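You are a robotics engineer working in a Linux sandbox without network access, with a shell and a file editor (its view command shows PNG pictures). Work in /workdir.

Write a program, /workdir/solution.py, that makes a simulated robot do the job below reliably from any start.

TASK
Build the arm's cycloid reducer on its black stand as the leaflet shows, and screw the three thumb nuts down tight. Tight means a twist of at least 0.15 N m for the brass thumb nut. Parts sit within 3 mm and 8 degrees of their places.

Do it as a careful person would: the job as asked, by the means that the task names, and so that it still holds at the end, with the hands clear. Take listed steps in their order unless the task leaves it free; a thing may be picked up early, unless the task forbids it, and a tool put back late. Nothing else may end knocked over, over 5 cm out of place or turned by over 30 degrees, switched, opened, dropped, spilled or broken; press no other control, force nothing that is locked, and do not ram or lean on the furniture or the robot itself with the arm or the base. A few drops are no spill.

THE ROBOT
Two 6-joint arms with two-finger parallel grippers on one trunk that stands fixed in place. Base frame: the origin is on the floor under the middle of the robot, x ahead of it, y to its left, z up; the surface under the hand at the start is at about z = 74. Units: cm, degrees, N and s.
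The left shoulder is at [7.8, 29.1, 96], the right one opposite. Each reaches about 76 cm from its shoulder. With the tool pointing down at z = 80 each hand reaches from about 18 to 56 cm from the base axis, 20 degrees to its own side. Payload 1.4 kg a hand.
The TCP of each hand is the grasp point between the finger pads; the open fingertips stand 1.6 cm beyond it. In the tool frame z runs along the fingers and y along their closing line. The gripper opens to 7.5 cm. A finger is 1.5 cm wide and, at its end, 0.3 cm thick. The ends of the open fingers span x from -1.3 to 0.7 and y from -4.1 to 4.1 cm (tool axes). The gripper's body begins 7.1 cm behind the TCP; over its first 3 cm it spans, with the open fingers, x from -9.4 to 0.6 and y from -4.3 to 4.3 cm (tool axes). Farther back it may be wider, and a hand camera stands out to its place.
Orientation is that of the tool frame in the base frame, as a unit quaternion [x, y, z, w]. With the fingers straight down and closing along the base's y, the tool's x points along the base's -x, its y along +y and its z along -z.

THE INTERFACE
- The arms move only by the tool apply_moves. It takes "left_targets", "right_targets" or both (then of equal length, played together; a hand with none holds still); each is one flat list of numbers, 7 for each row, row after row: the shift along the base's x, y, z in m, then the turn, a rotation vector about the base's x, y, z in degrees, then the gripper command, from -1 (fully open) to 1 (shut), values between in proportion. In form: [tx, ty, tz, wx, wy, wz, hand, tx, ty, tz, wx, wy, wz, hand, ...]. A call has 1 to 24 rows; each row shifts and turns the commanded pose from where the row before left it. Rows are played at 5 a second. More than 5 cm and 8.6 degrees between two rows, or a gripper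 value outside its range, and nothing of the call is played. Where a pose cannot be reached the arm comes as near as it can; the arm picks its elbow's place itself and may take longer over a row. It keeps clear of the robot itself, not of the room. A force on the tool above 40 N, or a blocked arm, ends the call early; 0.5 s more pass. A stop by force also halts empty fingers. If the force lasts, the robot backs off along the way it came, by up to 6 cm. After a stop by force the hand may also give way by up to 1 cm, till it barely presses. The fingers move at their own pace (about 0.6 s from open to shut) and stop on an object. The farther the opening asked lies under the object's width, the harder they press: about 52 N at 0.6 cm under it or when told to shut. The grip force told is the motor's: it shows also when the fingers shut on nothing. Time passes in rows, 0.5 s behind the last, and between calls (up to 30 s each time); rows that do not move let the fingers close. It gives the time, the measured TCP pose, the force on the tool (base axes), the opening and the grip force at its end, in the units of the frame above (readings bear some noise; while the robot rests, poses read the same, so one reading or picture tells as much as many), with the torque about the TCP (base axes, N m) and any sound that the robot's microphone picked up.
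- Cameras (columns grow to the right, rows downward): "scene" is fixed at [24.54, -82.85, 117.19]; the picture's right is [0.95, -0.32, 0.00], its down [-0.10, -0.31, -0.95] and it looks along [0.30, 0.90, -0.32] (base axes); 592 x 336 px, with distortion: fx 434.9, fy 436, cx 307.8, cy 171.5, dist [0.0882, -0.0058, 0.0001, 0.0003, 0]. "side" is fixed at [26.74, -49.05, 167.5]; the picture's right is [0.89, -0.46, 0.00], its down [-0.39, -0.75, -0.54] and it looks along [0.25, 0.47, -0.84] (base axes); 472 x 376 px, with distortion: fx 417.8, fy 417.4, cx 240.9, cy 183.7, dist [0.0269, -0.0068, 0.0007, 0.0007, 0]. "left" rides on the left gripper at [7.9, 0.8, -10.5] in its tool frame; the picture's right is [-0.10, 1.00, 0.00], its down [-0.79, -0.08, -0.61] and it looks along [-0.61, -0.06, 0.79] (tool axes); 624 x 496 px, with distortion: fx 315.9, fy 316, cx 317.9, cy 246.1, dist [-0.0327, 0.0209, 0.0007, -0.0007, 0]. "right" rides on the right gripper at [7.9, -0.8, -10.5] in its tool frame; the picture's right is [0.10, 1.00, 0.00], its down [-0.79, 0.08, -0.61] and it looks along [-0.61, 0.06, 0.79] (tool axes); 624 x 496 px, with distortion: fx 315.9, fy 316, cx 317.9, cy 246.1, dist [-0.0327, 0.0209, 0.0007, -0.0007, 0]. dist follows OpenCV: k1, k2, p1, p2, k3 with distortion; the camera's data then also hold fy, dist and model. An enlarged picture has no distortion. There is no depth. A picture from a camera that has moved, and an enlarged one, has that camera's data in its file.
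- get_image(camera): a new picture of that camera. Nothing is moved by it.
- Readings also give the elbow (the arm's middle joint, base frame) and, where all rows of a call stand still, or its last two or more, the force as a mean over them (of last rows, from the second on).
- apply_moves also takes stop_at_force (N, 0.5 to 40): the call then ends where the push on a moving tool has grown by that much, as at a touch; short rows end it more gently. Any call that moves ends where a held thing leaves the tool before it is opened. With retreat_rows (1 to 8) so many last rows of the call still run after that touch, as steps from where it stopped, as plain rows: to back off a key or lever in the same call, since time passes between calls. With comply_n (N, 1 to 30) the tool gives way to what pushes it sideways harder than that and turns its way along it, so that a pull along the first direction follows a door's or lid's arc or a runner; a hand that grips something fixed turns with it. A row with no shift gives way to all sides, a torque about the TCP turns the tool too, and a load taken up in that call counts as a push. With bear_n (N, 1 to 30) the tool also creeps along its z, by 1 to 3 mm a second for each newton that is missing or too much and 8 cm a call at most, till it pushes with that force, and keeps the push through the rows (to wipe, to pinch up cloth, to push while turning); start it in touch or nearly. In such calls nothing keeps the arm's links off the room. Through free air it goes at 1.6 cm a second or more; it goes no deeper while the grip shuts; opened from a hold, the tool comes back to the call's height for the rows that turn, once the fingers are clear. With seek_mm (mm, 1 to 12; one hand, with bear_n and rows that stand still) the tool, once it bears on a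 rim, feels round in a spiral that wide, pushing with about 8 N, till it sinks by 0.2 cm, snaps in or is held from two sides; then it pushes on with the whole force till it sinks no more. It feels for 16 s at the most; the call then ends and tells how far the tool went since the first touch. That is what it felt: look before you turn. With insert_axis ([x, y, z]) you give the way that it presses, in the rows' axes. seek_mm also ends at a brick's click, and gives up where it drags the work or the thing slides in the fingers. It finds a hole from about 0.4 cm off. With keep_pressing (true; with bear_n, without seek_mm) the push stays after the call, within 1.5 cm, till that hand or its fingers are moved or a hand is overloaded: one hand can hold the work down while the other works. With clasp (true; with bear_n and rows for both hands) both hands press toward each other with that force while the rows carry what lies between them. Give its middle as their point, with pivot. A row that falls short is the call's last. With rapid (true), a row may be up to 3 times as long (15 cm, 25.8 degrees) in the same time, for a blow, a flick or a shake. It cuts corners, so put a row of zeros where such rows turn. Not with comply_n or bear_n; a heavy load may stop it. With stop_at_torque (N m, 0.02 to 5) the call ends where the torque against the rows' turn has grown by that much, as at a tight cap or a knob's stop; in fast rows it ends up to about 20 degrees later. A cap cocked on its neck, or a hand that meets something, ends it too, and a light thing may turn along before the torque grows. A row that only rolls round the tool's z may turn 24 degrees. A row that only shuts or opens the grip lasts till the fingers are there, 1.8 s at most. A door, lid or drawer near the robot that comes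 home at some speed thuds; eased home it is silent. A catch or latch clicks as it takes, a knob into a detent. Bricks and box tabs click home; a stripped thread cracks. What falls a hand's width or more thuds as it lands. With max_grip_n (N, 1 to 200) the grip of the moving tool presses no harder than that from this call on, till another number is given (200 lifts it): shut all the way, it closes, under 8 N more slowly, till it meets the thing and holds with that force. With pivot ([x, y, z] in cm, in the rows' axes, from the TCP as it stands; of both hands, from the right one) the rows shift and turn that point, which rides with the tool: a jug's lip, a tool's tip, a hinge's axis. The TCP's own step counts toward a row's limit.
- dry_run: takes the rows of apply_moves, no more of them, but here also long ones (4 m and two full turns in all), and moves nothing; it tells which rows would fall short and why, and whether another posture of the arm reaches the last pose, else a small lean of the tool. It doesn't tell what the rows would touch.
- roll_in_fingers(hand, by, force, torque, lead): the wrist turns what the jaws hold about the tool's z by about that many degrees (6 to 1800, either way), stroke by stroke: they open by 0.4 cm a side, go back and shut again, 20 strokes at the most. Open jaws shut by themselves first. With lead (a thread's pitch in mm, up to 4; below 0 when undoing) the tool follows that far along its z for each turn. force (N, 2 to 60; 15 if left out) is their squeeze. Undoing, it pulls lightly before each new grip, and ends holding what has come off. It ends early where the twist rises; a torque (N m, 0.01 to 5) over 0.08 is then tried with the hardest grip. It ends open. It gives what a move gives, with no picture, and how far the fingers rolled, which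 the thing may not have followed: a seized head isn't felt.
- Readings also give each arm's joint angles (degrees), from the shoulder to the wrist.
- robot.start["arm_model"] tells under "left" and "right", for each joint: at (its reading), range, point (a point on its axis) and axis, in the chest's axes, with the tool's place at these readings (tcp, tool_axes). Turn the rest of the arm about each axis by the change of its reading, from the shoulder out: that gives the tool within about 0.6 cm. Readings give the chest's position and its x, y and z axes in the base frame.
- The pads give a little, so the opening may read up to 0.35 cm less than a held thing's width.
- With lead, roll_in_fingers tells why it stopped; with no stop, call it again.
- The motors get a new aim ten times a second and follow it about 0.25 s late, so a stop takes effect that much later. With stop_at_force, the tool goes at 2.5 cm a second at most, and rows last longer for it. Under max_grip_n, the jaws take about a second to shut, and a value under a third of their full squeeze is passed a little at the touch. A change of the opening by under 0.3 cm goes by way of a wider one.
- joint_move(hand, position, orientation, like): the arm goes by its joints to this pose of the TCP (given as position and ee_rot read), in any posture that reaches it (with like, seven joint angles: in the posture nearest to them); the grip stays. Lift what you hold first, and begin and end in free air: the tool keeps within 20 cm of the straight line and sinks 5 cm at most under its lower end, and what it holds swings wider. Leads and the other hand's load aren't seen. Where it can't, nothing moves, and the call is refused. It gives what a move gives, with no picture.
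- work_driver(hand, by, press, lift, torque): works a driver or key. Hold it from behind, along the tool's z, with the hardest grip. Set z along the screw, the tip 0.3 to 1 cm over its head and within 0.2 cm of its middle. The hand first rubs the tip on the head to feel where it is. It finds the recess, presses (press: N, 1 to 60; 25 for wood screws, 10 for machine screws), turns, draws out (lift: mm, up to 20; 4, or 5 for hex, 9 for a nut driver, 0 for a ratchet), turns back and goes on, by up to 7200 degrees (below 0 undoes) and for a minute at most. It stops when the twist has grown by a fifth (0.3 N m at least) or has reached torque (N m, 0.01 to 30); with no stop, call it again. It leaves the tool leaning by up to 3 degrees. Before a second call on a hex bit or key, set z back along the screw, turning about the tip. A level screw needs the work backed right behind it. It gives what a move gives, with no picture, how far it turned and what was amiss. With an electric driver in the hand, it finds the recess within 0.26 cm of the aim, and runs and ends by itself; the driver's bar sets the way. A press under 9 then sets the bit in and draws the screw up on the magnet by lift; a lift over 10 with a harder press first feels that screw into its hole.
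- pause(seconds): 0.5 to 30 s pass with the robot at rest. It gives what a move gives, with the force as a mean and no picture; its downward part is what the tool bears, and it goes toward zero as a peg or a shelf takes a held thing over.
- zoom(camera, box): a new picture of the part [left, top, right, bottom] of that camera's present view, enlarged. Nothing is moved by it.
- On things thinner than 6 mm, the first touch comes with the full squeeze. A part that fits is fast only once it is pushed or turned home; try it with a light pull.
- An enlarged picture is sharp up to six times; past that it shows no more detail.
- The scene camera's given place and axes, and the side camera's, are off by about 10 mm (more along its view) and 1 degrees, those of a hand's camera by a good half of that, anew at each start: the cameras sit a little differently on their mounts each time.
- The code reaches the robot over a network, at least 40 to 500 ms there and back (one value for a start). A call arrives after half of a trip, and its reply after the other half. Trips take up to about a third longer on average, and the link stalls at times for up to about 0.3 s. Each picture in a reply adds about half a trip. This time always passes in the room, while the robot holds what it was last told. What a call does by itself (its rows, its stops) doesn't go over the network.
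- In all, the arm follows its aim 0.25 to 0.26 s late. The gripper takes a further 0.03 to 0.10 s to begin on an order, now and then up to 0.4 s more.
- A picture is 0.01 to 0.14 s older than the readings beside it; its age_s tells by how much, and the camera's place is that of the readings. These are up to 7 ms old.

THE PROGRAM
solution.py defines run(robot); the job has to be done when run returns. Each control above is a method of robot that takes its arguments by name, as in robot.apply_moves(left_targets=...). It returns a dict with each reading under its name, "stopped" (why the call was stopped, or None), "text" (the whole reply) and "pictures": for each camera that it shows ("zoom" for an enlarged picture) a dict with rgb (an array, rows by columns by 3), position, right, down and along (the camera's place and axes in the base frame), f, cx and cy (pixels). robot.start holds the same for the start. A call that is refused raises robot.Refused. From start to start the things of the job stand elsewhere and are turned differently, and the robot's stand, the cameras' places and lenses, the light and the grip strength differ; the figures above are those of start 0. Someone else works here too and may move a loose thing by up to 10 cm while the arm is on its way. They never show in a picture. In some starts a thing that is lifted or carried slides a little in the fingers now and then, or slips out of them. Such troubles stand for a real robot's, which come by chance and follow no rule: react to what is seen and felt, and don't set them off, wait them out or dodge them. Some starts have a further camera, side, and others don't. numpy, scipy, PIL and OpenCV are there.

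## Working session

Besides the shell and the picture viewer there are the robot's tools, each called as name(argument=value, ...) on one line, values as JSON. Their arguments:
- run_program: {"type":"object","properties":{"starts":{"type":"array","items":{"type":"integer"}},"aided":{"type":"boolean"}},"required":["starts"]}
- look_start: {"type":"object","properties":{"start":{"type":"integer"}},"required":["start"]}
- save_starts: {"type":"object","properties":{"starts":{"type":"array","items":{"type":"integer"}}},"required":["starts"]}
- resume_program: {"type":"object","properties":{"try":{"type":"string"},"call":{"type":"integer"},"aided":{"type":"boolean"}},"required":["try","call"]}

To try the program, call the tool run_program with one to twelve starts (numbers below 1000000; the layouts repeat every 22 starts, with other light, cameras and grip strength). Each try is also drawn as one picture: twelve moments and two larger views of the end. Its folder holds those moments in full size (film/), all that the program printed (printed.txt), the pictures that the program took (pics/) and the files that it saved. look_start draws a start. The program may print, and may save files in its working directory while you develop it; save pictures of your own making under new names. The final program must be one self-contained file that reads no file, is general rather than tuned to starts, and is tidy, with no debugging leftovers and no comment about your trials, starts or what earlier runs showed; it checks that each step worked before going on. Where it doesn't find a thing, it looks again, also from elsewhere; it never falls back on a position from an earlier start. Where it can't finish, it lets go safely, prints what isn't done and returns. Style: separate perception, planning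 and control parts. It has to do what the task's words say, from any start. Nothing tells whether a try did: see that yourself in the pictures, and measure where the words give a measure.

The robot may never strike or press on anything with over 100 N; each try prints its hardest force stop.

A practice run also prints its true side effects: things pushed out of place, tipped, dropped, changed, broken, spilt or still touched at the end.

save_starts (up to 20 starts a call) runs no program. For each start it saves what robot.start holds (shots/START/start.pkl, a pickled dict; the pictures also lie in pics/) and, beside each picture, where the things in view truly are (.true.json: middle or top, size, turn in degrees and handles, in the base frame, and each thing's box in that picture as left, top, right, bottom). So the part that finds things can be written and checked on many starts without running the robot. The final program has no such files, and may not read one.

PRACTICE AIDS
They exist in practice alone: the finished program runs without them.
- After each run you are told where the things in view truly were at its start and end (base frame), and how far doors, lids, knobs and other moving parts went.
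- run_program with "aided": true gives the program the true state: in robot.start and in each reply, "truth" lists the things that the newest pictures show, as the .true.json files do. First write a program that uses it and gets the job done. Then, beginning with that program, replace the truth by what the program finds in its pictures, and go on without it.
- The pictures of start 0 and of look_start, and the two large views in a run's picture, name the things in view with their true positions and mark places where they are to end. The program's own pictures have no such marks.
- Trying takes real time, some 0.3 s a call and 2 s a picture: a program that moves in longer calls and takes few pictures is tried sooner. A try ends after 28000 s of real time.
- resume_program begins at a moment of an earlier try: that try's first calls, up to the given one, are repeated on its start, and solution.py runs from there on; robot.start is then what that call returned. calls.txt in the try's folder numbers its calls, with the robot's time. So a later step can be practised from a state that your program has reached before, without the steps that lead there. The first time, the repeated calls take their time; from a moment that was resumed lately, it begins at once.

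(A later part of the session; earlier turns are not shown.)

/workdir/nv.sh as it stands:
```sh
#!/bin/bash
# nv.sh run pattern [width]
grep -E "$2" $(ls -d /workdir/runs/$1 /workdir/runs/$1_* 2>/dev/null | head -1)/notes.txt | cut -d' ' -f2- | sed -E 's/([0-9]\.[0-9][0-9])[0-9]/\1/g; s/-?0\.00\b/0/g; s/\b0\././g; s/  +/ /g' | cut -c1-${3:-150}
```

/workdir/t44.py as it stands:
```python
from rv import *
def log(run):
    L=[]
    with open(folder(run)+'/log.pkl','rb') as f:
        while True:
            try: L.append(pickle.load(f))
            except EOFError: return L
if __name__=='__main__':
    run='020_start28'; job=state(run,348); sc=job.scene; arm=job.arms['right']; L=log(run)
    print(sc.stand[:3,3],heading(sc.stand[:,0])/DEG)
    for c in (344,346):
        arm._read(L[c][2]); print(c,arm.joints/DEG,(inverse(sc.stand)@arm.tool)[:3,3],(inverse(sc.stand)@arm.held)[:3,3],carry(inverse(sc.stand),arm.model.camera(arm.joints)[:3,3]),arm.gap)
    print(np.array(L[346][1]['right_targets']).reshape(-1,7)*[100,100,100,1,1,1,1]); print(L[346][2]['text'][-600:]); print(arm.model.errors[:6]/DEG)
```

run_program(starts=[116,63,52,75,102,138,85,48,56,60,67,68])

```text
start 116: the program ran to its end; ended at 1779 s after 871 calls; force stops 0; side effects: none; picture: runs/035_start116/film.png
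truly, at the start (base frame, cm): eccentric cam middle [65.1, 6.3, 74.5], turned 31.0 degrees; small red bearing middle [48.5, 11.2, 74.5], turned 58.0 degrees; lobed disc middle [33.9, -9.8, 74.5], turned -6.0 degrees; bronze roller middle [40.7, -42.8, 74.9], turned -70.0 degrees; bronze roller middle [58.5, -35.6, 74.9], turned 66.0 degrees; bronze roller middle [35.7, -18.1, 74.6], turned 49.0 degrees; bronze roller middle [27.0, -21.9, 74.9], turned -101.0 degrees; bronze roller middle [35.3, -37.9, 74.9], turned -157.0 degrees; bronze roller middle [56.4, -28.2, 74.9], turned 30.0 degrees; bronze roller middle [39.1, -57.1, 74.9], turned -66.0 degrees; bronze roller middle [42.5, -48.1, 74.9], turned -144.0 degrees; output flange middle [63.9, -8.4, 76.1], turned 61.0 degrees; large black bearing middle [45.0, 2.2, 74.5], turned -111.0 degrees; reducer cover middle [77.4, -19.1, 75.0], turned -75.0 degrees; white spacer middle [35.6, -27.3, 74.9], turned 49.0 degrees; white spacer middle [39.0, -34.4, 74.9], turned -43.0 degrees
truly, at the end (base frame, cm): eccentric cam middle [45.4, -23.1, 80.7], turned -135.0 degrees; small red bearing middle [45.4, -23.1, 80.7], turned 15.0 degrees; lobed disc middle [45.5, -23.0, 80.7], turned -135.0 degrees; bronze roller middle [43.2, -20.6, 81.1], turned -34.0 degrees; bronze roller middle [49.0, -23.0, 81.1], turned 84.0 degrees; bronze roller middle [48.0, -20.6, 81.1], turned -51.0 degrees; bronze roller middle [43.2, -25.4, 81.1], turned -137.0 degrees; bronze roller middle [42.2, -23.0, 81.1], turned -136.0 degrees; bronze roller middle [45.6, -19.6, 81.1], turned -13.0 degrees; bronze roller middle [45.6, -26.4, 81.1], turned -18.0 degrees; bronze roller middle [48.0, -25.4, 81.1], turned -115.0 degrees; output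 flange middle [45.6, -23.0, 82.6], turned 71.0 degrees; large black bearing middle [45.6, -23.0, 82.2], turned -142.0 degrees; reducer cover middle [46.7, -24.1, 83.1], turned -135.0 degrees; white spacer middle [47.2, -17.0, 81.1], turned 18.0 degrees; white spacer middle [39.6, -24.6, 81.1], turned -73.0 degrees
DONE

start 63: the program ran to its end; ended at 2036 s after 913 calls; force stops 0; side effects: none; picture: runs/035_start63/film.png
truly, at the start (base frame, cm): eccentric cam middle [44.4, 39.6, 74.5], turned 35.0 degrees; small red bearing middle [54.4, 42.7, 74.5], turned 10.0 degrees; lobed disc middle [43.2, 46.8, 74.5], turned 103.0 degrees; bronze roller middle [67.8, -9.1, 74.9], turned -72.0 degrees; bronze roller middle [30.4, -5.4, 74.9], turned 35.0 degrees; bronze roller middle [32.4, 18.9, 74.9], turned -170.0 degrees; bronze roller middle [37.3, 1.1, 74.9], turned -117.0 degrees; bronze roller middle [46.3, 25.4, 74.9], turned 32.0 degrees; bronze roller middle [26.8, 3.5, 74.9], turned 100.0 degrees; bronze roller middle [54.9, -18.9, 74.9], turned -145.0 degrees; bronze roller middle [30.1, 9.0, 74.9], turned 167.0 degrees; output flange middle [63.1, 8.7, 76.1], turned -146.0 degrees; large black bearing middle [36.0, 11.4, 74.5], turned 4.0 degrees; reducer cover middle [77.0, 20.0, 75.0], turned 120.0 degrees; white spacer middle [32.5, -10.3, 74.9], turned -74.0 degrees; white spacer middle [48.5, 0.7, 74.9], turned 150.0 degrees
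truly, at the end (base frame, cm): eccentric cam middle [48.4, 10.8, 80.7], turned -97.0 degrees; small red bearing middle [48.5, 10.8, 80.7], turned -27.0 degrees; lobed disc middle [48.5, 10.7, 80.7], turned 64.0 degrees; bronze roller middle [48.5, 14.4, 81.1], turned -17.0 degrees; bronze roller middle [46.1, 8.6, 81.1], turned 61.0 degrees; bronze roller middle [50.9, 8.6, 81.1], turned -174.0 degrees; bronze roller middle [48.5, 7.6, 81.1], turned -98.0 degrees; bronze roller middle [51.9, 11.0, 81.1], turned 13.0 degrees; bronze roller middle [50.9, 13.4, 81.1], turned 142.0 degrees; bronze roller middle [46.1, 13.4, 81.1], turned -114.0 degrees; bronze roller middle [45.1, 11.0, 81.1], turned -179.0 degrees; output flange middle [48.5, 11.0, 82.6], turned -141.0 degrees; large black bearing middle [48.5, 11.0, 82.2], turned 11.0 degrees; reducer cover middle [47.7, 9.7, 83.1], turned 150.0 degrees; white spacer middle [54.7, 11.0, 81.1], turned -42.0 degrees; white spacer middle [45.4, 16.4, 81.1], turned 127.0 degrees
DONE

start 52: the program ran to its end; ended at 2219 s after 1132 calls; force stops 0; side effects: none; picture: runs/035_start52/film.png
truly, at the start (base frame, cm): eccentric cam middle [29.7, 16.8, 74.5], turned -62.0 degrees; small red bearing middle [44.4, 8.1, 74.5], turned -8.0 degrees; lobed disc middle [45.0, 15.9, 74.5], turned 50.0 degrees; bronze roller middle [48.9, -45.7, 74.9], turned 92.0 degrees; bronze roller middle [47.1, -19.7, 74.6], turned 11.0 degrees; bronze roller middle [56.5, -22.5, 74.9], turned 19.0 degrees; bronze roller middle [57.3, -40.0, 74.9], turned 147.0 degrees; bronze roller middle [39.7, -39.5, 74.9], turned 41.0 degrees; bronze roller middle [44.3, -23.5, 75.9], turned 156.0 degrees; bronze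 roller middle [27.4, -30.2, 74.9], turned -71.0 degrees; bronze roller middle [39.2, -34.9, 74.9], turned -24.0 degrees; output flange middle [74.7, -7.5, 76.1], turned 139.0 degrees; large black bearing middle [54.2, 11.6, 74.5], turned 129.0 degrees; reducer cover middle [70.9, 7.9, 75.0], turned 92.0 degrees; white spacer middle [33.9, -31.2, 74.9], turned 141.0 degrees; white spacer middle [31.5, -18.7, 74.9], turned 35.0 degrees
truly, at the end (base frame, cm): eccentric cam middle [53.5, -9.2, 80.7], turned -95.0 degrees; small red bearing middle [53.4, -9.2, 80.7], turned -35.0 degrees; lobed disc middle [53.4, -9.2, 80.7], turned 12.0 degrees; bronze roller middle [53.5, -12.4, 81.1], turned 133.0 degrees; bronze roller middle [53.5, -5.6, 81.1], turned -8.0 degrees; bronze roller middle [51.1, -11.4, 81.1], turned 36.0 degrees; bronze roller middle [56.9, -9.0, 81.1], turned -179.0 degrees; bronze roller middle [50.1, -9.0, 81.1], turned 81.0 degrees; bronze roller middle [51.1, -6.6, 81.1], turned 177.0 degrees; bronze roller middle [55.9, -11.4, 81.1], turned 5.0 degrees; output flange middle [53.5, -9.0, 82.6], turned -143.0 degrees; large black bearing middle [53.5, -9.0, 82.2], turned 26.0 degrees; reducer cover middle [52.7, -7.7, 83.1], turned 30.0 degrees; white spacer middle [50.4, -3.6, 81.1], turned 175.0 degrees; white spacer middle [50.4, -14.4, 81.1], turned 29.0 degrees; white spacer middle [59.7, -9.0, 81.1], turned -141.0 degrees
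Setback: stopped in row 10 (right hand): the held thing left the tool; the commanded pose is now the measured one
Setback: the hand is held up as it slides the brass thumb nut
Setback: the fingers do not get down to the lobed disc
Setback: stopped in row 4 (left hand): the held thing left the tool; the commanded pose is now the measured one
DONE

start 75: the program ran to its end; ended at 2032 s after 1036 calls; force stops 0; side effects: none; picture: runs/035_start75/film.png
truly, at the start (base frame, cm): eccentric cam middle [43.1, 30.7, 74.5], turned 96.0 degrees; small red bearing middle [31.5, 16.8, 74.5], turned 120.0 degrees; lobed disc middle [72.1, 0.2, 74.5], turned 80.0 degrees; bronze roller middle [46.2, -32.9, 75.9], turned -58.0 degrees; bronze roller middle [50.0, -40.8, 74.9], turned 51.0 degrees; bronze roller middle [36.2, -31.3, 74.9], turned 141.0 degrees; bronze roller middle [42.0, -10.6, 74.9], turned -87.0 degrees; bronze roller middle [53.9, 2.2, 74.9], turned 50.0 degrees; bronze roller middle [70.7, -16.8, 74.9], turned 114.0 degrees; bronze roller middle [37.1, -37.0, 74.9], turned -102.0 degrees; bronze roller middle [60.0, -30.7, 74.9], turned -125.0 degrees; output flange middle [47.6, 9.9, 76.1], turned 72.0 degrees; large black bearing middle [36.9, -7.0, 74.5], turned 114.0 degrees; reducer cover middle [65.9, 16.3, 75.0], turned -177.0 degrees; white spacer middle [73.9, -12.4, 74.9], turned 147.0 degrees; white spacer middle [36.2, -12.5, 74.9], turned 26.0 degrees
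truly, at the end (base frame, cm): eccentric cam middle [53.5, -9.2, 80.7], turned -93.0 degrees; small red bearing middle [53.4, -9.2, 80.7], turned 76.0 degrees; lobed disc middle [53.4, -9.1, 80.7], turned -38.0 degrees; bronze roller middle [51.1, -11.4, 81.1], turned -34.0 degrees; bronze roller middle [56.9, -9.0, 81.1], turned 88.0 degrees; bronze roller middle [50.1, -9.0, 81.1], turned 172.0 degrees; bronze roller middle [53.5, -12.4, 81.1], turned -87.0 degrees; bronze roller middle [51.1, -6.6, 81.1], turned 44.0 degrees; bronze roller middle [53.5, -5.6, 81.1], turned 126.0 degrees; bronze roller middle [55.9, -11.4, 81.1], turned -75.0 degrees; bronze roller middle [55.9, -6.6, 81.1], turned -97.0 degrees; output flange middle [53.5, -9.0, 82.6], turned 13.0 degrees; large black bearing middle [53.5, -9.0, 82.2], turned 103.0 degrees; reducer cover middle [52.7, -10.4, 83.1], turned 150.0 degrees; white spacer middle [50.4, -3.7, 81.1], turned 149.0 degrees; white spacer middle [59.7, -9.0, 81.1], turned 19.0 degrees
Setback: the output flange is not where it was
Setback: the cover is not where it was
DONE

start 102: the program ran to its end; ended at 2231 s after 1101 calls; force stops 0; side effects: none; picture: runs/035_start102/film.png
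truly, at the start (base frame, cm): eccentric cam middle [51.0, 29.9, 74.5], turned 0.0 degrees; small red bearing middle [50.4, 20.9, 74.5], turned 170.0 degrees; lobed disc middle [34.6, 5.5, 74.5], turned -4.0 degrees; bronze roller middle [59.0, -31.2, 74.9], turned 83.0 degrees; bronze roller middle [49.5, -38.6, 74.9], turned -128.0 degrees; bronze roller middle [37.6, -12.9, 74.9], turned 67.0 degrees; bronze roller middle [48.4, 5.5, 74.6], turned -90.0 degrees; bronze roller middle [46.8, -8.7, 74.9], turned -157.0 degrees; bronze roller middle [50.5, -31.8, 74.9], turned 36.0 degrees; bronze roller middle [60.2, -14.3, 74.9], turned -47.0 degrees; bronze roller middle [46.6, 2.2, 74.9], turned 19.0 degrees; output flange middle [72.2, 32.3, 76.1], turned -4.0 degrees; large black bearing middle [43.7, 38.1, 74.5], turned -110.0 degrees; reducer cover middle [75.6, 17.0, 75.0], turned 59.0 degrees; white spacer middle [59.4, -35.9, 74.9], turned -5.0 degrees; white spacer middle [36.2, -23.3, 74.9], turned 171.0 degrees
truly, at the end (base frame, cm): eccentric cam middle [58.5, 0.8, 80.7], turned -99.0 degrees; small red bearing middle [58.5, 0.9, 80.7], turned 156.0 degrees; lobed disc middle [58.4, 0.8, 80.7], turned 13.0 degrees; bronze roller middle [56.1, -1.4, 81.1], turned 112.0 degrees; bronze roller middle [58.5, -2.4, 81.1], turned -99.0 degrees; bronze roller middle [60.9, 3.4, 81.1], turned 98.0 degrees; bronze roller middle [58.5, 4.4, 81.1], turned -23.0 degrees; bronze roller middle [56.1, 3.4, 81.1], turned -145.0 degrees; bronze roller middle [61.9, 1.0, 81.1], turned 63.0 degrees; bronze roller middle [60.9, -1.4, 81.1], turned -35.0 degrees; bronze roller middle [55.1, 1.0, 81.1], turned 12.0 degrees; output flange middle [58.5, 1.0, 82.6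], turned -90.0 degrees; large black bearing middle [58.5, 1.0, 82.2], turned -147.0 degrees; reducer cover middle [57.7, 2.3, 83.1], turned 30.0 degrees; white spacer middle [64.7, 1.0, 81.1], turned 23.0 degrees; white spacer middle [55.4, -4.4, 81.1], turned -179.0 degrees
DONE

start 138: the program ran to its end; ended at 1623 s after 878 calls; force stops 0; side effects: none; picture: runs/035_start138/film.png
truly, at the start (base frame, cm): eccentric cam middle [65.1, 6.3, 74.5], turned 31.0 degrees; small red bearing middle [48.5, 11.2, 74.5], turned 58.0 degrees; lobed disc middle [33.9, -9.8, 74.5], turned -6.0 degrees; bronze roller middle [40.7, -42.8, 74.9], turned -70.0 degrees; bronze roller middle [58.5, -35.6, 74.9], turned 66.0 degrees; bronze roller middle [35.7, -18.1, 74.6], turned 49.0 degrees; bronze roller middle [27.0, -21.9, 74.9], turned -101.0 degrees; bronze roller middle [35.3, -37.9, 74.9], turned -157.0 degrees; bronze roller middle [56.4, -28.2, 74.9], turned 30.0 degrees; bronze roller middle [39.1, -57.1, 74.9], turned -66.0 degrees; bronze roller middle [42.5, -48.1, 74.9], turned -144.0 degrees; output flange middle [63.9, -8.4, 76.1], turned 61.0 degrees; large black bearing middle [45.0, 2.2, 74.5], turned -111.0 degrees; reducer cover middle [77.3, -19.1, 75.0], turned -75.0 degrees; white spacer middle [35.6, -27.3, 74.9], turned 49.0 degrees; white spacer middle [17.2, -47.7, 74.9], turned -84.0 degrees
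truly, at the end (base frame, cm): eccentric cam middle [45.4, -23.1, 80.7], turned -135.0 degrees; small red bearing middle [45.4, -23.1, 80.7], turned 16.0 degrees; lobed disc middle [45.4, -23.0, 80.7], turned -85.0 degrees; bronze roller middle [48.0, -25.4, 81.1], turned -53.0 degrees; bronze roller middle [49.0, -23.0, 81.1], turned 83.0 degrees; bronze roller middle [48.0, -20.6, 81.1], turned -50.0 degrees; bronze roller middle [43.2, -25.4, 81.1], turned -132.0 degrees; bronze roller middle [42.2, -23.0, 81.1], turned -136.0 degrees; bronze roller middle [45.6, -19.6, 81.1], turned -7.0 degrees; bronze roller middle [43.2, -20.6, 81.1], turned -24.0 degrees; bronze roller middle [45.6, -26.4, 81.1], turned -115.0 degrees; output flange middle [45.6, -23.0, 82.6], turned 69.0 degrees; large black bearing middle [45.6, -23.0, 82.2], turned -143.0 degrees; reducer cover middle [46.7, -24.1, 83.1], turned -135.0 degrees; white spacer middle [47.2, -17.0, 81.1], turned 17.0 degrees; white spacer middle [39.6, -24.6, 81.1], turned -74.0 degrees
Setback: the bronze roller is not where it was
DONE

start 85: the program ran to its end; ended at 1874 s after 888 calls; force stops 0; side effects: none; picture: runs/035_start85/film.png
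truly, at the start (base frame, cm): eccentric cam middle [44.4, 39.5, 74.5], turned 35.0 degrees; small red bearing middle [54.4, 42.7, 74.5], turned 10.0 degrees; lobed disc middle [43.3, 46.8, 74.5], turned 103.0 degrees; bronze roller middle [67.8, -9.1, 74.9], turned -72.0 degrees; bronze roller middle [30.4, -5.4, 74.9], turned 35.0 degrees; bronze roller middle [32.4, 18.9, 74.9], turned -170.0 degrees; bronze roller middle [37.3, 1.1, 74.9], turned -117.0 degrees; bronze roller middle [46.3, 25.4, 74.9], turned 32.0 degrees; bronze roller middle [26.8, 3.5, 74.9], turned 100.0 degrees; bronze roller middle [54.9, -19.0, 74.9], turned -145.0 degrees; bronze roller middle [30.1, 9.0, 74.9], turned 167.0 degrees; output flange middle [63.1, 8.7, 76.1], turned -146.0 degrees; large black bearing middle [36.0, 11.4, 74.5], turned 4.0 degrees; reducer cover middle [77.1, 19.9, 75.0], turned 120.0 degrees; white spacer middle [32.4, -10.4, 74.9], turned -74.0 degrees; white spacer middle [48.5, 0.7, 74.9], turned 150.0 degrees
truly, at the end (base frame, cm): eccentric cam middle [48.5, 10.8, 80.7], turned -90.0 degrees; small red bearing middle [48.5, 10.8, 80.7], turned -23.0 degrees; lobed disc middle [48.4, 10.7, 80.7], turned 65.0 degrees; bronze roller middle [48.5, 14.4, 81.1], turned -17.0 degrees; bronze roller middle [46.1, 8.6, 81.1], turned 58.0 degrees; bronze roller middle [50.9, 8.6, 81.1], turned -175.0 degrees; bronze roller middle [48.5, 7.6, 81.1], turned -98.0 degrees; bronze roller middle [51.9, 11.0, 81.1], turned 12.0 degrees; bronze roller middle [50.9, 13.4, 81.1], turned 143.0 degrees; bronze roller middle [46.1, 13.4, 81.1], turned -114.0 degrees; bronze roller middle [45.1, 11.0, 81.1], turned 180.0 degrees; output flange middle [48.5, 11.0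, 82.6], turned -141.0 degrees; large black bearing middle [48.5, 11.0, 82.2], turned -7.0 degrees; reducer cover middle [47.7, 9.7, 83.1], turned 150.0 degrees; white spacer middle [54.7, 11.0, 81.1], turned -36.0 degrees; white spacer middle [45.4, 16.4, 81.1], turned 126.0 degrees
DONE

start 48: the program ran to its end; ended at 1940 s after 872 calls; force stops 0; side effects: none; picture: runs/035_start48/film.png
truly, at the start (base frame, cm): eccentric cam middle [36.7, 0.5, 74.5], turned -153.0 degrees; small red bearing middle [35.3, 16.4, 74.5], turned 90.0 degrees; lobed disc middle [61.6, 19.3, 74.5], turned 123.0 degrees; bronze roller middle [65.2, -15.7, 74.9], turned -141.0 degrees; bronze roller middle [50.9, 22.8, 74.9], turned 104.0 degrees; bronze roller middle [64.4, -19.9, 74.9], turned -3.0 degrees; bronze roller middle [65.4, -1.9, 74.9], turned -161.0 degrees; bronze roller middle [38.1, -29.2, 74.6], turned -179.0 degrees; bronze roller middle [50.0, 27.7, 74.9], turned 31.0 degrees; bronze roller middle [40.3, -13.2, 75.9], turned 118.0 degrees; bronze roller middle [66.5, -26.6, 74.9], turned -73.0 degrees; output flange middle [38.6, 26.4, 76.1], turned -91.0 degrees; large black bearing middle [56.4, 39.6, 74.5], turned 117.0 degrees; reducer cover middle [22.4, 18.4, 75.0], turned -179.0 degrees; white spacer middle [49.4, -21.3, 74.9], turned 150.0 degrees; white spacer middle [37.0, -5.3, 74.9], turned -134.0 degrees
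truly, at the end (base frame, cm): eccentric cam middle [48.5, 5.8, 80.7], turned -91.0 degrees; small red bearing middle [48.5, 5.8, 80.7], turned 82.0 degrees; lobed disc middle [48.6, 5.8, 80.7], turned 167.0 degrees; bronze roller middle [50.9, 8.4, 81.1], turned -118.0 degrees; bronze roller middle [50.9, 3.6, 81.1], turned 79.0 degrees; bronze roller middle [45.1, 6.0, 81.1], turned 26.0 degrees; bronze roller middle [46.1, 8.4, 81.1], turned -113.0 degrees; bronze roller middle [46.1, 3.6, 81.1], turned 7.0 degrees; bronze roller middle [51.9, 6.0, 81.1], turned 147.0 degrees; bronze roller middle [48.5, 2.6, 81.1], turned -38.0 degrees; output flange middle [48.5, 6.0, 82.6], turned -141.0 degrees; large black bearing middle [48.5, 6.1, 82.2], turned 62.0 degrees; reducer cover middle [47.7, 4.7, 83.1], turned 150.0 degrees; white spacer middle [45.4, 0.6, 81.1], turned 174.0 degrees; white spacer middle [54.7, 6.0, 81.1], turned -110.0 degrees; white spacer middle [45.4, 11.4, 81.1], turned 9.0 degrees
Setback: the eccentric cam is not where it was
DONE

start 56: the program ran to its end; ended at 1829 s after 936 calls; force stops 0; side effects: none; picture: runs/035_start56/film.png
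truly, at the start (base frame, cm): eccentric cam middle [32.6, 5.1, 74.5], turned -103.0 degrees; small red bearing middle [32.3, 26.8, 74.5], turned -142.0 degrees; lobed disc middle [25.7, 26.0, 74.5], turned -173.0 degrees; bronze roller middle [53.1, -8.2, 74.9], turned -67.0 degrees; bronze roller middle [59.7, 4.9, 74.9], turned -180.0 degrees; bronze roller middle [27.4, -29.8, 74.9], turned 25.0 degrees; bronze roller middle [37.3, 14.7, 74.9], turned 63.0 degrees; bronze roller middle [43.8, 22.2, 74.9], turned 138.0 degrees; bronze roller middle [60.0, -7.8, 74.9], turned 129.0 degrees; bronze roller middle [33.2, -24.8, 74.9], turned 25.0 degrees; bronze roller middle [54.2, -17.1, 74.9], turned -104.0 degrees; output flange middle [76.6, 15.0, 76.1], turned -26.0 degrees; large black bearing middle [55.7, 23.6, 74.5], turned -165.0 degrees; reducer cover middle [46.2, 47.7, 75.0], turned 16.0 degrees; white spacer middle [34.0, 1.0, 74.9], turned 101.0 degrees; white spacer middle [66.3, -2.2, 74.9], turned -152.0 degrees
truly, at the end (base frame, cm): eccentric cam middle [48.5, 5.8, 80.7], turned -90.0 degrees; small red bearing middle [48.5, 5.8, 80.7], turned -129.0 degrees; lobed disc middle [48.6, 5.9, 80.7], turned -142.0 degrees; bronze roller middle [46.1, 3.6, 81.1], turned -53.0 degrees; bronze roller middle [50.9, 3.6, 81.1], turned 159.0 degrees; bronze roller middle [46.1, 8.4, 81.1], turned 4.0 degrees; bronze roller middle [48.5, 9.4, 81.1], turned 64.0 degrees; bronze roller middle [51.9, 6.0, 81.1], turned 117.0 degrees; bronze roller middle [50.9, 8.4, 81.1], turned 150.0 degrees; bronze roller middle [48.5, 2.6, 81.1], turned 33.0 degrees; bronze roller middle [45.1, 6.0, 81.1], turned -77.0 degrees; output flange middle [48.5, 6.0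, 82.6], turned -39.0 degrees; large black bearing middle [48.5, 6.0, 82.2], turned 174.0 degrees; reducer cover middle [50.0, 6.0, 83.1], turned -90.0 degrees; white spacer middle [45.4, 11.4, 81.1], turned 127.0 degrees; white spacer middle [45.4, 0.6, 81.1], turned -137.0 degrees
Setback: the bronze roller is not where it was
Setback: the bronze roller is not where it was
DONE

start 60: the program ran to its end; ended at 1712 s after 878 calls; force stops 0; side effects: none; picture: runs/035_start60/film.png
truly, at the start (base frame, cm): eccentric cam middle [61.1, -8.2, 74.5], turned 11.0 degrees; small red bearing middle [25.3, 34.4, 74.5], turned 106.0 degrees; lobed disc middle [55.9, 21.6, 74.5], turned -106.0 degrees; bronze roller middle [33.9, -23.6, 74.9], turned 114.0 degrees; bronze roller middle [61.2, -26.4, 74.9], turned 118.0 degrees; bronze roller middle [51.1, -9.2, 74.9], turned -26.0 degrees; bronze roller middle [46.9, -4.7, 74.6], turned -180.0 degrees; bronze roller middle [20.4, -17.1, 74.9], turned -169.0 degrees; bronze roller middle [49.3, -12.9, 74.9], turned 46.0 degrees; bronze roller middle [52.6, -14.3, 74.9], turned -18.0 degrees; bronze roller middle [62.1, -12.1, 74.9], turned 161.0 degrees; output flange middle [53.1, 38.5, 76.1], turned -32.0 degrees; large black bearing middle [46.1, 24.6, 74.5], turned -105.0 degrees; reducer cover middle [27.5, 16.6, 75.0], turned -132.0 degrees; white spacer middle [64.4, -17.0, 74.9], turned -33.0 degrees; white spacer middle [62.5, 10.8, 74.9], turned -124.0 degrees
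truly, at the end (base frame, cm): eccentric cam middle [48.5, 5.8, 80.7], turned -92.0 degrees; small red bearing middle [48.5, 5.8, 80.7], turned 4.0 degrees; lobed disc middle [48.5, 5.9, 80.7], turned -90.0 degrees; bronze roller middle [46.1, 3.6, 81.1], turned 138.0 degrees; bronze roller middle [48.5, 2.6, 81.1], turned 154.0 degrees; bronze roller middle [51.9, 6.0, 81.1], turned -20.0 degrees; bronze roller middle [48.5, 9.4, 81.1], turned 58.0 degrees; bronze roller middle [46.1, 8.4, 81.1], turned -98.0 degrees; bronze roller middle [50.9, 3.6, 81.1], turned 58.0 degrees; bronze roller middle [45.1, 6.0, 81.1], turned 1.0 degrees; bronze roller middle [50.9, 8.4, 81.1], turned 173.0 degrees; output flange middle [48.5, 6.0, 82.6], turned -89.0 degrees; large black bearing middle [48.4, 6.0, 82.2], turned -123.0 degrees; reducer cover middle [50.0, 6.0, 83.1], turned -90.0 degrees; white spacer middle [45.4, 11.4, 81.1], turned 3.0 degrees; white spacer middle [45.4, 0.7, 81.1], turned -130.0 degrees
DONE

start 67: the program ran to its end; ended at 1645 s after 954 calls; force stops 0; side effects: none; picture: runs/035_start67/film.png
truly, at the start (base frame, cm): eccentric cam middle [48.5, 13.7, 74.5], turned 53.0 degrees; small red bearing middle [41.2, -10.4, 74.5], turned 100.0 degrees; lobed disc middle [38.4, -2.9, 74.5], turned 20.0 degrees; bronze roller middle [51.1, -38.8, 74.9], turned -123.0 degrees; bronze roller middle [54.6, -16.6, 74.9], turned 21.0 degrees; bronze roller middle [70.2, -0.9, 74.9], turned 66.0 degrees; bronze roller middle [32.8, -24.6, 74.9], turned 47.0 degrees; bronze roller middle [42.9, -39.2, 74.9], turned -173.0 degrees; bronze roller middle [35.8, -21.2, 74.9], turned 4.0 degrees; bronze roller middle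 [68.8, -13.1, 74.9], turned -16.0 degrees; bronze roller middle [50.6, -27.6, 75.9], turned 135.0 degrees; output flange middle [41.9, 19.0, 76.1], turned -141.0 degrees; large black bearing middle [61.9, 11.2, 74.5], turned -9.0 degrees; reducer cover middle [62.5, 24.3, 75.0], turned -116.0 degrees; white spacer middle [31.4, -16.6, 74.9], turned -175.0 degrees; white spacer middle [30.9, -7.6, 74.9], turned 98.0 degrees
truly, at the end (base frame, cm): eccentric cam middle [53.5, -4.2, 80.7], turned -92.0 degrees; small red bearing middle [53.5, -4.2, 80.7], turned 93.0 degrees; lobed disc middle [53.4, -4.2, 80.7], turned 13.0 degrees; bronze roller middle [56.9, -4.0, 81.1], turned -88.0 degrees; bronze roller middle [51.1, -6.4, 81.1], turned 33.0 degrees; bronze roller middle [53.5, -0.6, 81.1], turned 43.0 degrees; bronze roller middle [51.1, -1.6, 81.1], turned 35.0 degrees; bronze roller middle [50.1, -4.0, 81.1], turned -125.0 degrees; bronze roller middle [55.9, -6.4, 81.1], turned 14.0 degrees; bronze roller middle [55.9, -1.6, 81.1], turned -2.0 degrees; bronze roller middle [53.5, -7.4, 81.1], turned 160.0 degrees; output flange middle [53.5, -4.0, 82.6], turned -142.0 degrees; large black bearing middle [53.5, -4.0, 82.2], turned -15.0 degrees; reducer cover middle [55.1, -4.0, 83.1], turned -90.0 degrees; white spacer middle [50.4, 1.4, 81.1], turned -145.0 degrees; white spacer middle [50.4, -9.4, 81.1], turned 78.0 degrees
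DONE

start 68: the program ran to its end; ended at 1955 s after 931 calls; force stops 0; side effects: none; picture: runs/035_start68/film.png
truly, at the start (base frame, cm): eccentric cam middle [22.0, 38.9, 74.5], turned -89.0 degrees; small red bearing middle [65.4, 27.0, 74.5], turned 134.0 degrees; lobed disc middle [30.8, 25.0, 74.5], turned 28.0 degrees; bronze roller middle [52.9, -14.1, 74.9], turned 98.0 degrees; bronze roller middle [51.8, -18.2, 74.9], turned -74.0 degrees; bronze roller middle [34.7, 4.0, 74.9], turned -93.0 degrees; bronze roller middle [62.3, -22.7, 74.9], turned 115.0 degrees; bronze roller middle [30.6, 15.0, 74.9], turned -136.0 degrees; bronze roller middle [57.8, 0.6, 74.9], turned 105.0 degrees; bronze roller middle [58.9, 21.6, 74.9], turned 142.0 degrees; bronze roller middle [52.6, -10.9, 74.9], turned 124.0 degrees; output flange middle [50.8, 27.3, 76.1], turned -86.0 degrees; large black bearing middle [47.6, 36.4, 74.5], turned 132.0 degrees; reducer cover middle [68.4, 38.9, 75.0], turned 112.0 degrees; white spacer middle [34.1, 18.6, 74.9], turned -9.0 degrees; white spacer middle [37.1, 14.2, 74.9], turned 17.0 degrees
truly, at the end (base frame, cm): eccentric cam middle [48.5, 10.8, 80.7], turned -100.0 degrees; small red bearing middle [48.4, 10.9, 80.7], turned 112.0 degrees; lobed disc middle [48.4, 10.9, 80.7], turned -36.0 degrees; bronze roller middle [48.5, 7.6, 81.1], turned 115.0 degrees; bronze roller middle [50.9, 13.4, 81.1], turned -7.0 degrees; bronze roller middle [50.9, 8.6, 81.1], turned -76.0 degrees; bronze roller middle [48.5, 14.4, 81.1], turned 155.0 degrees; bronze roller middle [46.1, 8.6, 81.1], turned -131.0 degrees; bronze roller middle [51.9, 11.0, 81.1], turned 117.0 degrees; bronze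 roller middle [45.1, 11.0, 81.1], turned 144.0 degrees; bronze roller middle [46.1, 13.4, 81.1], turned 146.0 degrees; output flange middle [48.5, 11.0, 82.6], turned -89.0 degrees; large black bearing middle [48.5, 11.1, 82.2], turned 101.0 degrees; reducer cover middle [47.7, 12.4, 83.1], turned 30.0 degrees; white spacer middle [45.4, 16.4, 81.1], turned -3.0 degrees; white spacer middle [54.7, 11.0, 81.1], turned 20.0 degrees
Setback: stopped in row 20 (left hand): the held thing left the tool; the commanded pose is now the measured one
DONE
```

```bash
cd /workdir; ls runs/035_start52 | head -20; ls runs/035_start52/film; ./nv.sh 035_start52 'plan slide|sweep|SETBACK|STOPPED|SOUND' 200; echo; ./nv.sh 035_start75 'plan slide|sweep|SETBACK|inspect (out|cov)' 200; echo;  ./nv.sh 035_start56 'plan slide|sweep|SETBACK' 200
```

```text
calls.txt
film
film.png
fits.pkl
lib_used.txt
log.pkl
notes.txt
pics
printed.txt
solution.py
state_1017.pkl
state_1128.pkl
state_123.pkl
state_186.pkl
state_211.pkl
state_239.pkl
state_267.pkl
state_288.pkl
state_297.pkl
state_331.pkl
00_0s.png
01_52s.png
02_112s.png
03_214s.png
04_345s.png
05_538s.png
06_744s.png
07_969s.png
08_1197s.png
09_1481s.png
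10_1827s.png
11_2219s.png
p40 t176 plan slide brass thumb nut (64.88 -7.64 74) 57.93 11.31 right (2.35 -7.64 0) rake
p41 t201 plan slide output flange (74.29 -7.97 74) 6.12 6.12 None None pinch
p45 t271 STOPPED time: 271.5
p45 t271 SETBACK stopped in row 10 (right hand): the held thing left the tool; the commanded pose is now the measured one
p65 t384 plan slide brass thumb nut (64.98 -8.06 74) 49.73 34.22 right (.50 -11.99 0) push
p66 t430 sweep (-.15 -.14 .69) (.52 -12.48 0)
p67 t431 SETBACK the hand is held up as it slides the brass thumb nut
p70 t477 plan slide brass thumb nut (72.52 -6.34 74) 49.65 3.85 right (-2.68 7.53 0) push
p71 t500 sweep (-2.78 7.76 -.37) (-2.84 8.00 0)
p75 t525 plan slide brass thumb nut (70.45 .40 74) 8.77 8.77 None None pinch
p96 t674 SETBACK the fingers do not get down to the lobed disc
p184 t1130 STOPPED time: 1130.5
p184 t1130 SETBACK stopped in row 4 (left hand): the held thing left the tool; the commanded pose is now the measured one
p219 t1315 plan slide cover (72.36 7.52 74) 6.40 3.18 left (-3.78 1.28 -0) hook
p220 t1346 sweep (-3.54 .97 -.22) (-3.78 1.28 -0)

p42 t189 plan slide lobed disc (72.28 .85 74) 42.94 4.58 left (-3.95 4.51 -0) hook
p43 t229 sweep (-4.08 2.56 .85) (-3.95 4.51 -0)
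p44 t246 plan slide lobed disc (72.74 1.05 74) 60.30 4.95 left (-3.98 4.49 -0) hook
p45 t283 sweep (-4.01 3.69 .10) (-3.98 4.49 -0)
p127 t743 inspect output flange .03 0 (47.02 10.17 74.26) (.41 -.80)
p127 t743 SETBACK the output flange is not where it was
p131 t790 inspect output flange .78 0 (46.97 15.78 74.32) (.22 -.69)
p158 t896 plan slide white spacer (74.17 -11.78 74) 6.00 6.00 None None pinch
p167 t974 inspect cover .02 0 (65.34 19.44 75.97) (-.59 .07)
p167 t974 SETBACK the cover is not where it was
p174 t1030 inspect cover .60 0 (63.73 22.07 73.67) (.02 -.47)
p176 t1057 inspect cover .59 0 (33.30 .40 74.21) (0 -.57)

p45 t223 plan slide bronze roller (58.63 6.59 74) 8.85 8.85 None None pinch
p69 t404 SETBACK the bronze roller is not where it was
p122 t677 SETBACK the bronze roller is not where it was
```

View /workdir/runs/035_start52/film.png

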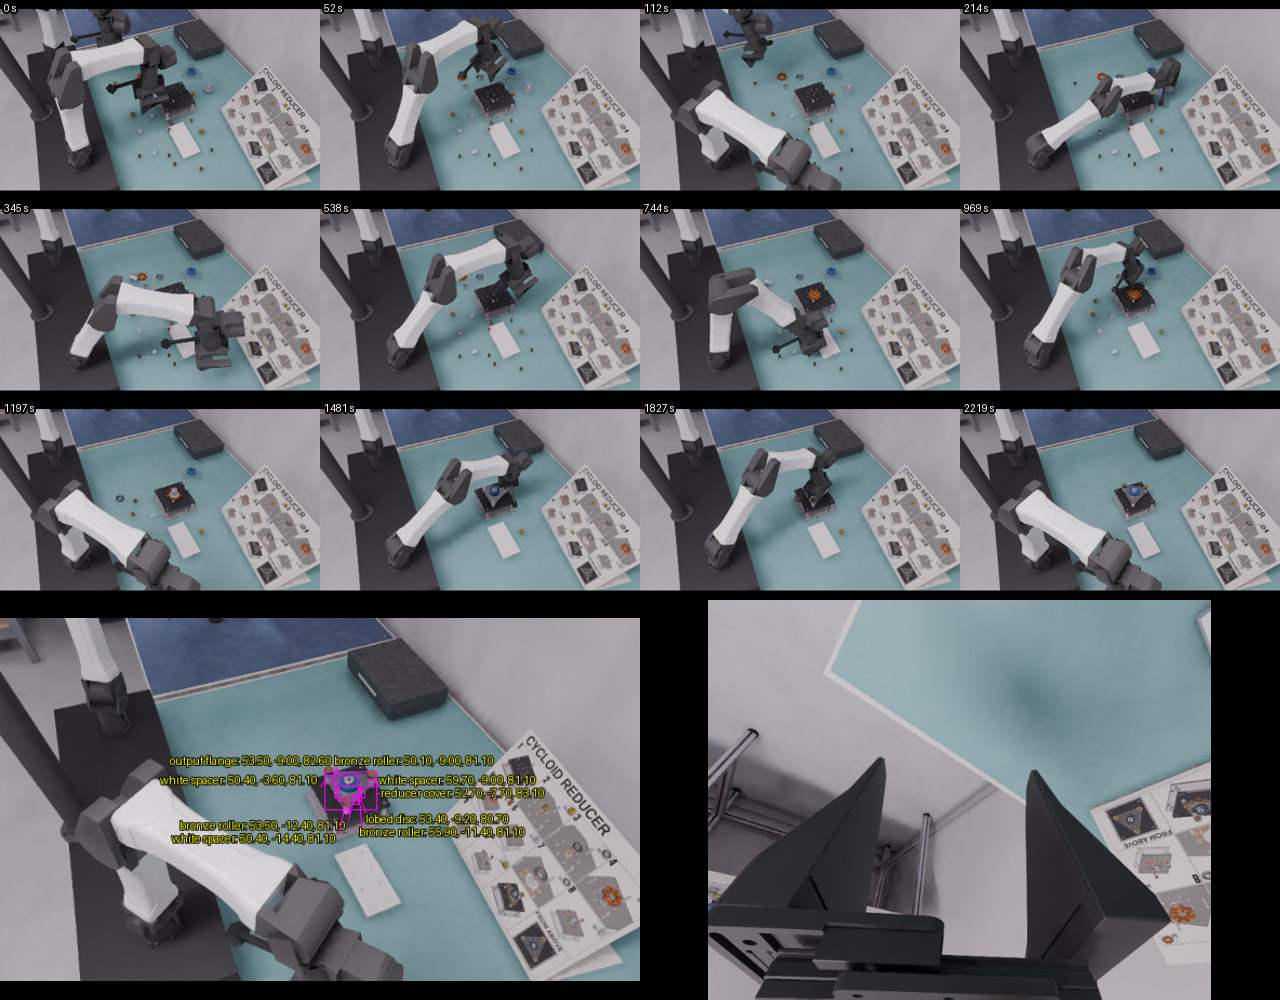

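```bash
cd /workdir; grep -nE "p(42|43|44|45|46) " runs/035_start75/notes.txt | cut -c1-210 | tail -42; echo; grep -E "p(95|96) " runs/035_start52/notes.txt | cut -c1-210; cat t62.py
```

```text
127:c90 p42 t189 shaft [[-88.953 [0.755 0.712]] [-89.013 [0.755 0.713]] [157.249 [0.499 0.266]] [-90.642 [0.720 0.738]] [-17.507 [0.248 0.543]] [-91.691 [0.690 0.770]]]
128:c90 p42 t189 checkpoint
129:c90 p42 t189 plan slide lobed disc (72.288 0.858 74) 42.946 4.581 left (-3.958 4.51 -0) hook
130:c91 p42 t207   glide right 23 miss (-0.186 0.447 -0.483 -0.115 0.251 -0.256) (-0.113 0.246 0.018) F (2.1 -2.9 1.5)
131:c93 p42 t216   glide left 38 miss (0.201 0.218 -0.219 0.773 -0.294 -0.002) (0.08 -0.222 0.364) F (-4.8 2.61 1.8)
132:c94 p43 t216 inspect lobed disc 0.721 0 (72.222 0.839 73.672) (0.192 -0.614)
133:c94 p43 t216 pick lobed disc left moved (-0.067 -0.019 0) 0.000 joints (-26.131 82.189 -48.112 -7.104 -0.125 31.483) -47.979 
134:c95 p43 t221   glide left 6 miss (-0.088 0.309 -0.627 0.241 0.116 -0.045) (-0.047 0.111 -0.016) F (-9.46 4.26 3.11)
135:c96 p43 t223   press 5 miss (-0.244 -0.021 -0.144) F (-10 4.9 9.7) lag (-0.007 3.481 1.001 1.445 -0.598 -1.13)
136:c98 p43 t229 sweep (-4.081 2.567 0.853) (-3.958 4.51 -0)
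137:c99 p43 t230   glide left 4 miss (0.088 -0.031 -0.184 -0.2 0.284 -0.094) (-0.198 -0.104 -0.234) F (4.9 -2.8 -1.7)
138:c99 p43 t230 checkpoint
139:c99 p43 t230 face right 4.468 (65.756 -3.219 74)
140:c101 p43 t238   glide left 28 miss (0.123 0.178 -0.204 -0.2 -0.422 0.01) (-0.144 -0.114 -0.001) F (2.2 2.4 0.9)
141:c103 p43 t246   glide right 30 miss (-0.098 -0.505 0.995 -0.182 -0.04 -0.05) (0.167 0.228 0.074) F (-8.93 -5.64 -1.83)
142:c104 p44 t246 scan (65.756 -3.219 74) [[lobed disc (72.682 0.982 74.123) 0.768 False] [brass thumb nut (64.834 2.351 74.221) 0.685 False]]
143:c104 p44 t246 plan slide lobed disc (72.749 1.054 74) 60.301 4.954 left (-3.98 4.49 -0) hook
144:c106 p44 t265   glide right 29 miss (-0.104 -0.011 0.082 -0.177 -0.098 -0.256) (0.063 0.095 0.029) F (3 -2.5 1.7)
145:c108 p44 t273   glide left 34 miss (0.173 0.372 -0.284 0.766 0.43 -0.215) (0.026 -0.374 0.521) F (-3 0.9 1.8)
146:c109 p45 t273 inspect lobed disc 0.733 0 (72.267 0.946 73.682) (0.019 -0.572)
147:c109 p45 t273 pick lobed disc left moved (-0.482 -0.108 0) 0.000 joints (-23.48 80.759 -41.399 -13.665 -14.872 56.78) -38.920 
148:c110 p45 t277   glide left 4 miss (0.11 0.188 -0.364 0.023 -0.113 -0.173) (-0.113 -0.053 -0.029) F (1 0 1.4)
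149:c111 p45 t279   press 5 miss (-0.129 0.071 -0.257) F (-7.2 2.2 8.3) lag (0.211 3.37 0.443 3.09 -0.285 -0.916)
150:c112 p45 t283 sweep (-4.016 3.694 0.103) (-3.98 4.49 -0)
151:c113 p45 t285   glide left 4 miss (0.023 -0.008 -0.191 -0.103 0.103 -0.011) (-0.135 -0.007 -0.178) F (4.6 -1.4 -2.7)
152:c113 p45 t285 checkpoint
153:c113 p45 t285 face right 4.468 (65.756 -3.219 74)
154:c115 p45 t293   glide left 29 miss (-0.073 -0.092 -0.08 -0.31 -0.228 0.004) (-0.177 -0.068 -0.087) F (3.2 2.6 1.3)
155:c117 p45 t300   glide right 30 miss (-0.046 0.054 -0.263 0.131 0.171 0.043) (-0.036 -0.025 -0.069) F (-9.66 -5.86 -1.99)
156:c118 p46 t300 scan (65.756 -3.219 74) [[lobed disc (69.352 4.215 74.105) 0.756 False] [brass thumb nut (64.796 2.325 74.242) 0.734 False]]
157:c118 p46 t300 plan eccentric cam [[left 3.596 True] [left 3.665 True] [left 3.741 True]] [[left 2.444] [right 0.061]]
158:c120 p46 t317   glide right 29 miss (0.015 0.419 -0.337 -0.012 -0.154 -0.041) (-0.061 0.156 0.069) F (3.7 -5.6 2.4)
159:c121 p46 t320   glide left 12 miss (0.205 -0.177 -0.604 0.736 -0.058 0.04) (-0.143 -0.124 -0.325) F (0.3 1.2 0.6)

c288 p95 t658 fitted small red bearing 0.800 0 (-0.008 -0.008 -0.047) (0.053 0.024 -0.053) (-0.011 0.04)
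c288 p95 t658 checkpoint
c288 p95 t658 plan lobed disc [[right 2.984 False] [left 3.337 False] [None 70 False]] [[left 2.735] [right 0.058]]
c289 p95 t663   glide right 13 miss (-0.17 -0.107 0.693 -0.393 -0.047 0.133) (-0.026 0.243 0.238) F (0 -0.3 0.5)
c290 p96 t663 inspect lobed disc 0.786 0 (44.69 16.261 74.439) (0.177 -0.636)
c290 p96 t663 pick lobed disc right moved (0.398 0.15 0) 0.257 joints (49.29 65.186 -30.918 19.707 7.927 -13.76) -33.298 
c291 p96 t667   glide right 4 miss (0.119 0.996 -0.133 1.548 -0.297 -0.076) (0.59 0.616 1.217) F (-5.4 -5.9 2.3)
c292 p96 t668   glide right 3 miss (-0.072 0.829 0.124 1.099 0.21 0.128) (0.506 0.578 1.107) F (-4.4 -4.3 2)
c293 p96 t669   glide right 3 miss (0.231 0.71 0.061 1.143 -0.114 -0.065) (0.626 0.397 0.963) F (1.5 1.9 2.5)
c294 p96 t671   glide right 3 miss (-0.024 0.672 -0.004 1.08 0.227 0.123) (0.465 0.449 0.866) F (-0.3 -1.4 3.3)
c295 p96 t672   glide right 3 miss (0.126 0.758 0.042 0.922 0.11 -0.154) (0.534 0.373 0.954) F (-3.1 -4 2.7)
c296 p96 t673   glide right 3 miss (-0.029 0.695 -0.19 1.42 0.028 0.038) (0.437 0.522 0.844) F (-5.5 -8 2.9)
c297 p96 t674   glide right 3 miss (0.074 0.738 -0.194 1.408 0.117 -0.072) (0.538 0.446 0.881) F (-3.5 -4.3 1.6)
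c297 p96 t674 SETBACK the fingers do not get down to the lobed disc
c297 p96 t674 checkpoint
c300 p96 t677 plan lobed disc [[left 3.195 True] [left 3.338 False] [left 3.410 True]] [[left 2.735] [right 0.066]]
c302 p96 t687   glide right 29 miss (0.085 0.105 0.292 -0.632 0.198 0.103) (-0.184 0.066 0.182) F (2.7 -3.4 1.9)
c303 p96 t690   glide left 16 miss (0.053 0.319 -1.053 0.702 -0.024 0.089) (-0.297 0.065 -0.182) F (-1.8 0.8 2.5)
from rv import *
ims=[]
for a in sys.argv[1:]:
    run,ns=a.split(':'); ks={k['n']:k for k in kept(run)}
    ims+=[show(ks[int(n)],.55) for n in ns.split(',')]
save('a',grid(ims,min(4,len(ims))))
```

```bash
cd /workdir; cat t61.py; python t61.py 035_start75 left 95 96 97 98 110 111 112 2>&1 | cut -c1-250; python t62.py 035_start75:43,45 035_start52:66,67,96,97; ls runs/035_start75/film
```

```text
from rv import *
from t44 import log
run,hand=sys.argv[1:3]; L=log(run)
cs=sorted(int(f.split('_')[-1][:-4]) for f in glob.glob(folder(run)+'/state_*.pkl'))
for c in map(int,sys.argv[3:]):
    job=state(run,max(x for x in cs if x<=c)); sc=job.scene; m=job.arms[hand].model; K=m.kinematics
    ob=Obstacles(sc,*sc.loose)
    r=L[c][2]; j=K.from_reading(r[hand+'_joint angles']); T=m.tool(j)
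    print(c,(j/DEG).round(1),'tool',T[:3,3].round(1),'stand',sc.stand[:2,3].round(1),round(heading(sc.stand[:,0])/DEG),r[hand+'_force'])
    P,b=hand_points(r[hand+'_finger_gap'],m.mount); S=carry(T,P); cl=ob.clearance(S); i=np.argsort(cl)[:3]
    print('  ',[(P[k].round(1).tolist(),carry(inverse(sc.stand),S[k]).round(1).tolist(),float(cl[k].round(2))) for k in i])
    it=ob.intrusion(carry(T,HAND_BULK[:,:3]),HAND_BULK[:,3]+2)-2; print('   bulk',HAND_BULK[it.argmax()].round(1),it.max().round(2))
95 [-26.1  80.8 -46.5  -7.2  -0.2  31.5] tool [70.9  1.3 76.4] stand [53.9 -8.5] 0 [-7.4, 3.4, 2.9]
   [([0.7, -0.3, 1.6], [18.0, 9.5, -5.2], 0.97), ([0.7, 0.0, 1.6], [18.2, 9.7, -5.1], 1.11), ([0.7, -0.0, 1.6], [18.2, 9.7, -5.1], 1.11)]
   bulk [-3.2 -2.8 -8.6  2. ] -0.3
96 [-26.4  82.4 -48.   -6.6   0.6  31.7] tool [70.7  1.3 75.4] stand [53.9 -8.5] 0 [-10.0, 4.9, 9.7]
   [([0.7, -0.3, 1.6], [17.9, 9.4, -6.2], -0.02), ([0.7, 0.0, 1.6], [18.0, 9.6, -6.1], 0.12), ([0.7, -0.0, 1.6], [18.0, 9.6, -6.1], 0.12)]
   bulk [-3.2 -2.8 -8.6  2. ] 0.35
97 [-26.3  75.2 -32.5 -17.1  -1.8  33. ] tool [69.2  1.5 76.1] stand [53.9 -8.5] 0 [8.7, -7.4, 3.6]
   [([-4.4, -4.3, -7.0], [7.7, 7.1, 0.5], 0.49), ([9.2, -0.4, -12.6], [3.8, 20.4, -5.7], 0.54), ([8.4, -0.4, -11.6], [4.7, 19.5, -5.6], 0.64)]
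   bulk [-3.2 -2.8 -8.6  2. ] 0.16
98 [-24.9  67.8 -16.2 -26.8  -3.6  33. ] tool [66.9  3.8 76.4] stand [53.9 -8.5] 0 [5.8, -6.0, 2.3]
   [([9.2, -0.4, -12.6], [1.6, 22.7, -5.7], 0.54), ([8.4, -0.4, -11.6], [2.4, 21.9, -5.5], 0.66), ([7.7, -0.5, -10.7], [3.2, 21.0, -5.4], 0.79)]
   bulk [-5.6 -2.8 -8.6  2. ] -1.99
110 [-23.9  78.3 -37.7 -14.8 -14.5  56.8] tool [70.8  1.4 76.4] stand [53.9 -8.5] 0 [1.0, 0.0, 1.4]
   [([0.7, -0.3, 1.6], [18.0, 9.4, -5.1], 1.05), ([0.7, -0.4, 1.2], [17.7, 9.6, -5.0], 1.18), ([-4.4, -4.3, -7.0], [8.1, 8.9, -1.0], 1.18)]
   bulk [-5.6 -2.8 -8.6  2. ] -0.08
111 [-23.7  80.  -38.4 -15.9 -14.8  56.2] tool [70.8  1.5 75.2] stand [53.9 -8.5] 0 [-7.2, 2.2, 8.3]
   [([0.7, -0.3, 1.6], [18.0, 9.6, -6.3], -0.1), ([0.7, -0.4, 1.2], [17.7, 9.8, -6.2], 0.03), ([0.7, 0.0, 1.6], [18.2, 9.7, -6.1], 0.1)]
   bulk [-5.6 -2.8 -8.6  2. ] 0.28
112 [-21.4  68.5 -11.7 -32.3 -18.1  58.9] tool [67.   5.2 75.6] stand [53.9 -8.5] 0 [4.6, -3.5, 3.0]
   [([0.7, -0.3, 1.6], [14.2, 13.2, -5.9], 0.3), ([0.7, -0.4, 1.2], [13.9, 13.4, -5.8], 0.42), ([0.7, 0.0, 1.6], [14.4, 13.3, -5.7], 0.51)]
   bulk [ -4.4   0.  -21.    3.5] -2.0
00_0s.png
01_48s.png
02_110s.png
03_167s.png
04_293s.png
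05_474s.png
06_730s.png
07_958s.png
08_1192s.png
09_1396s.png
10_1721s.png
11_2032s.png
```

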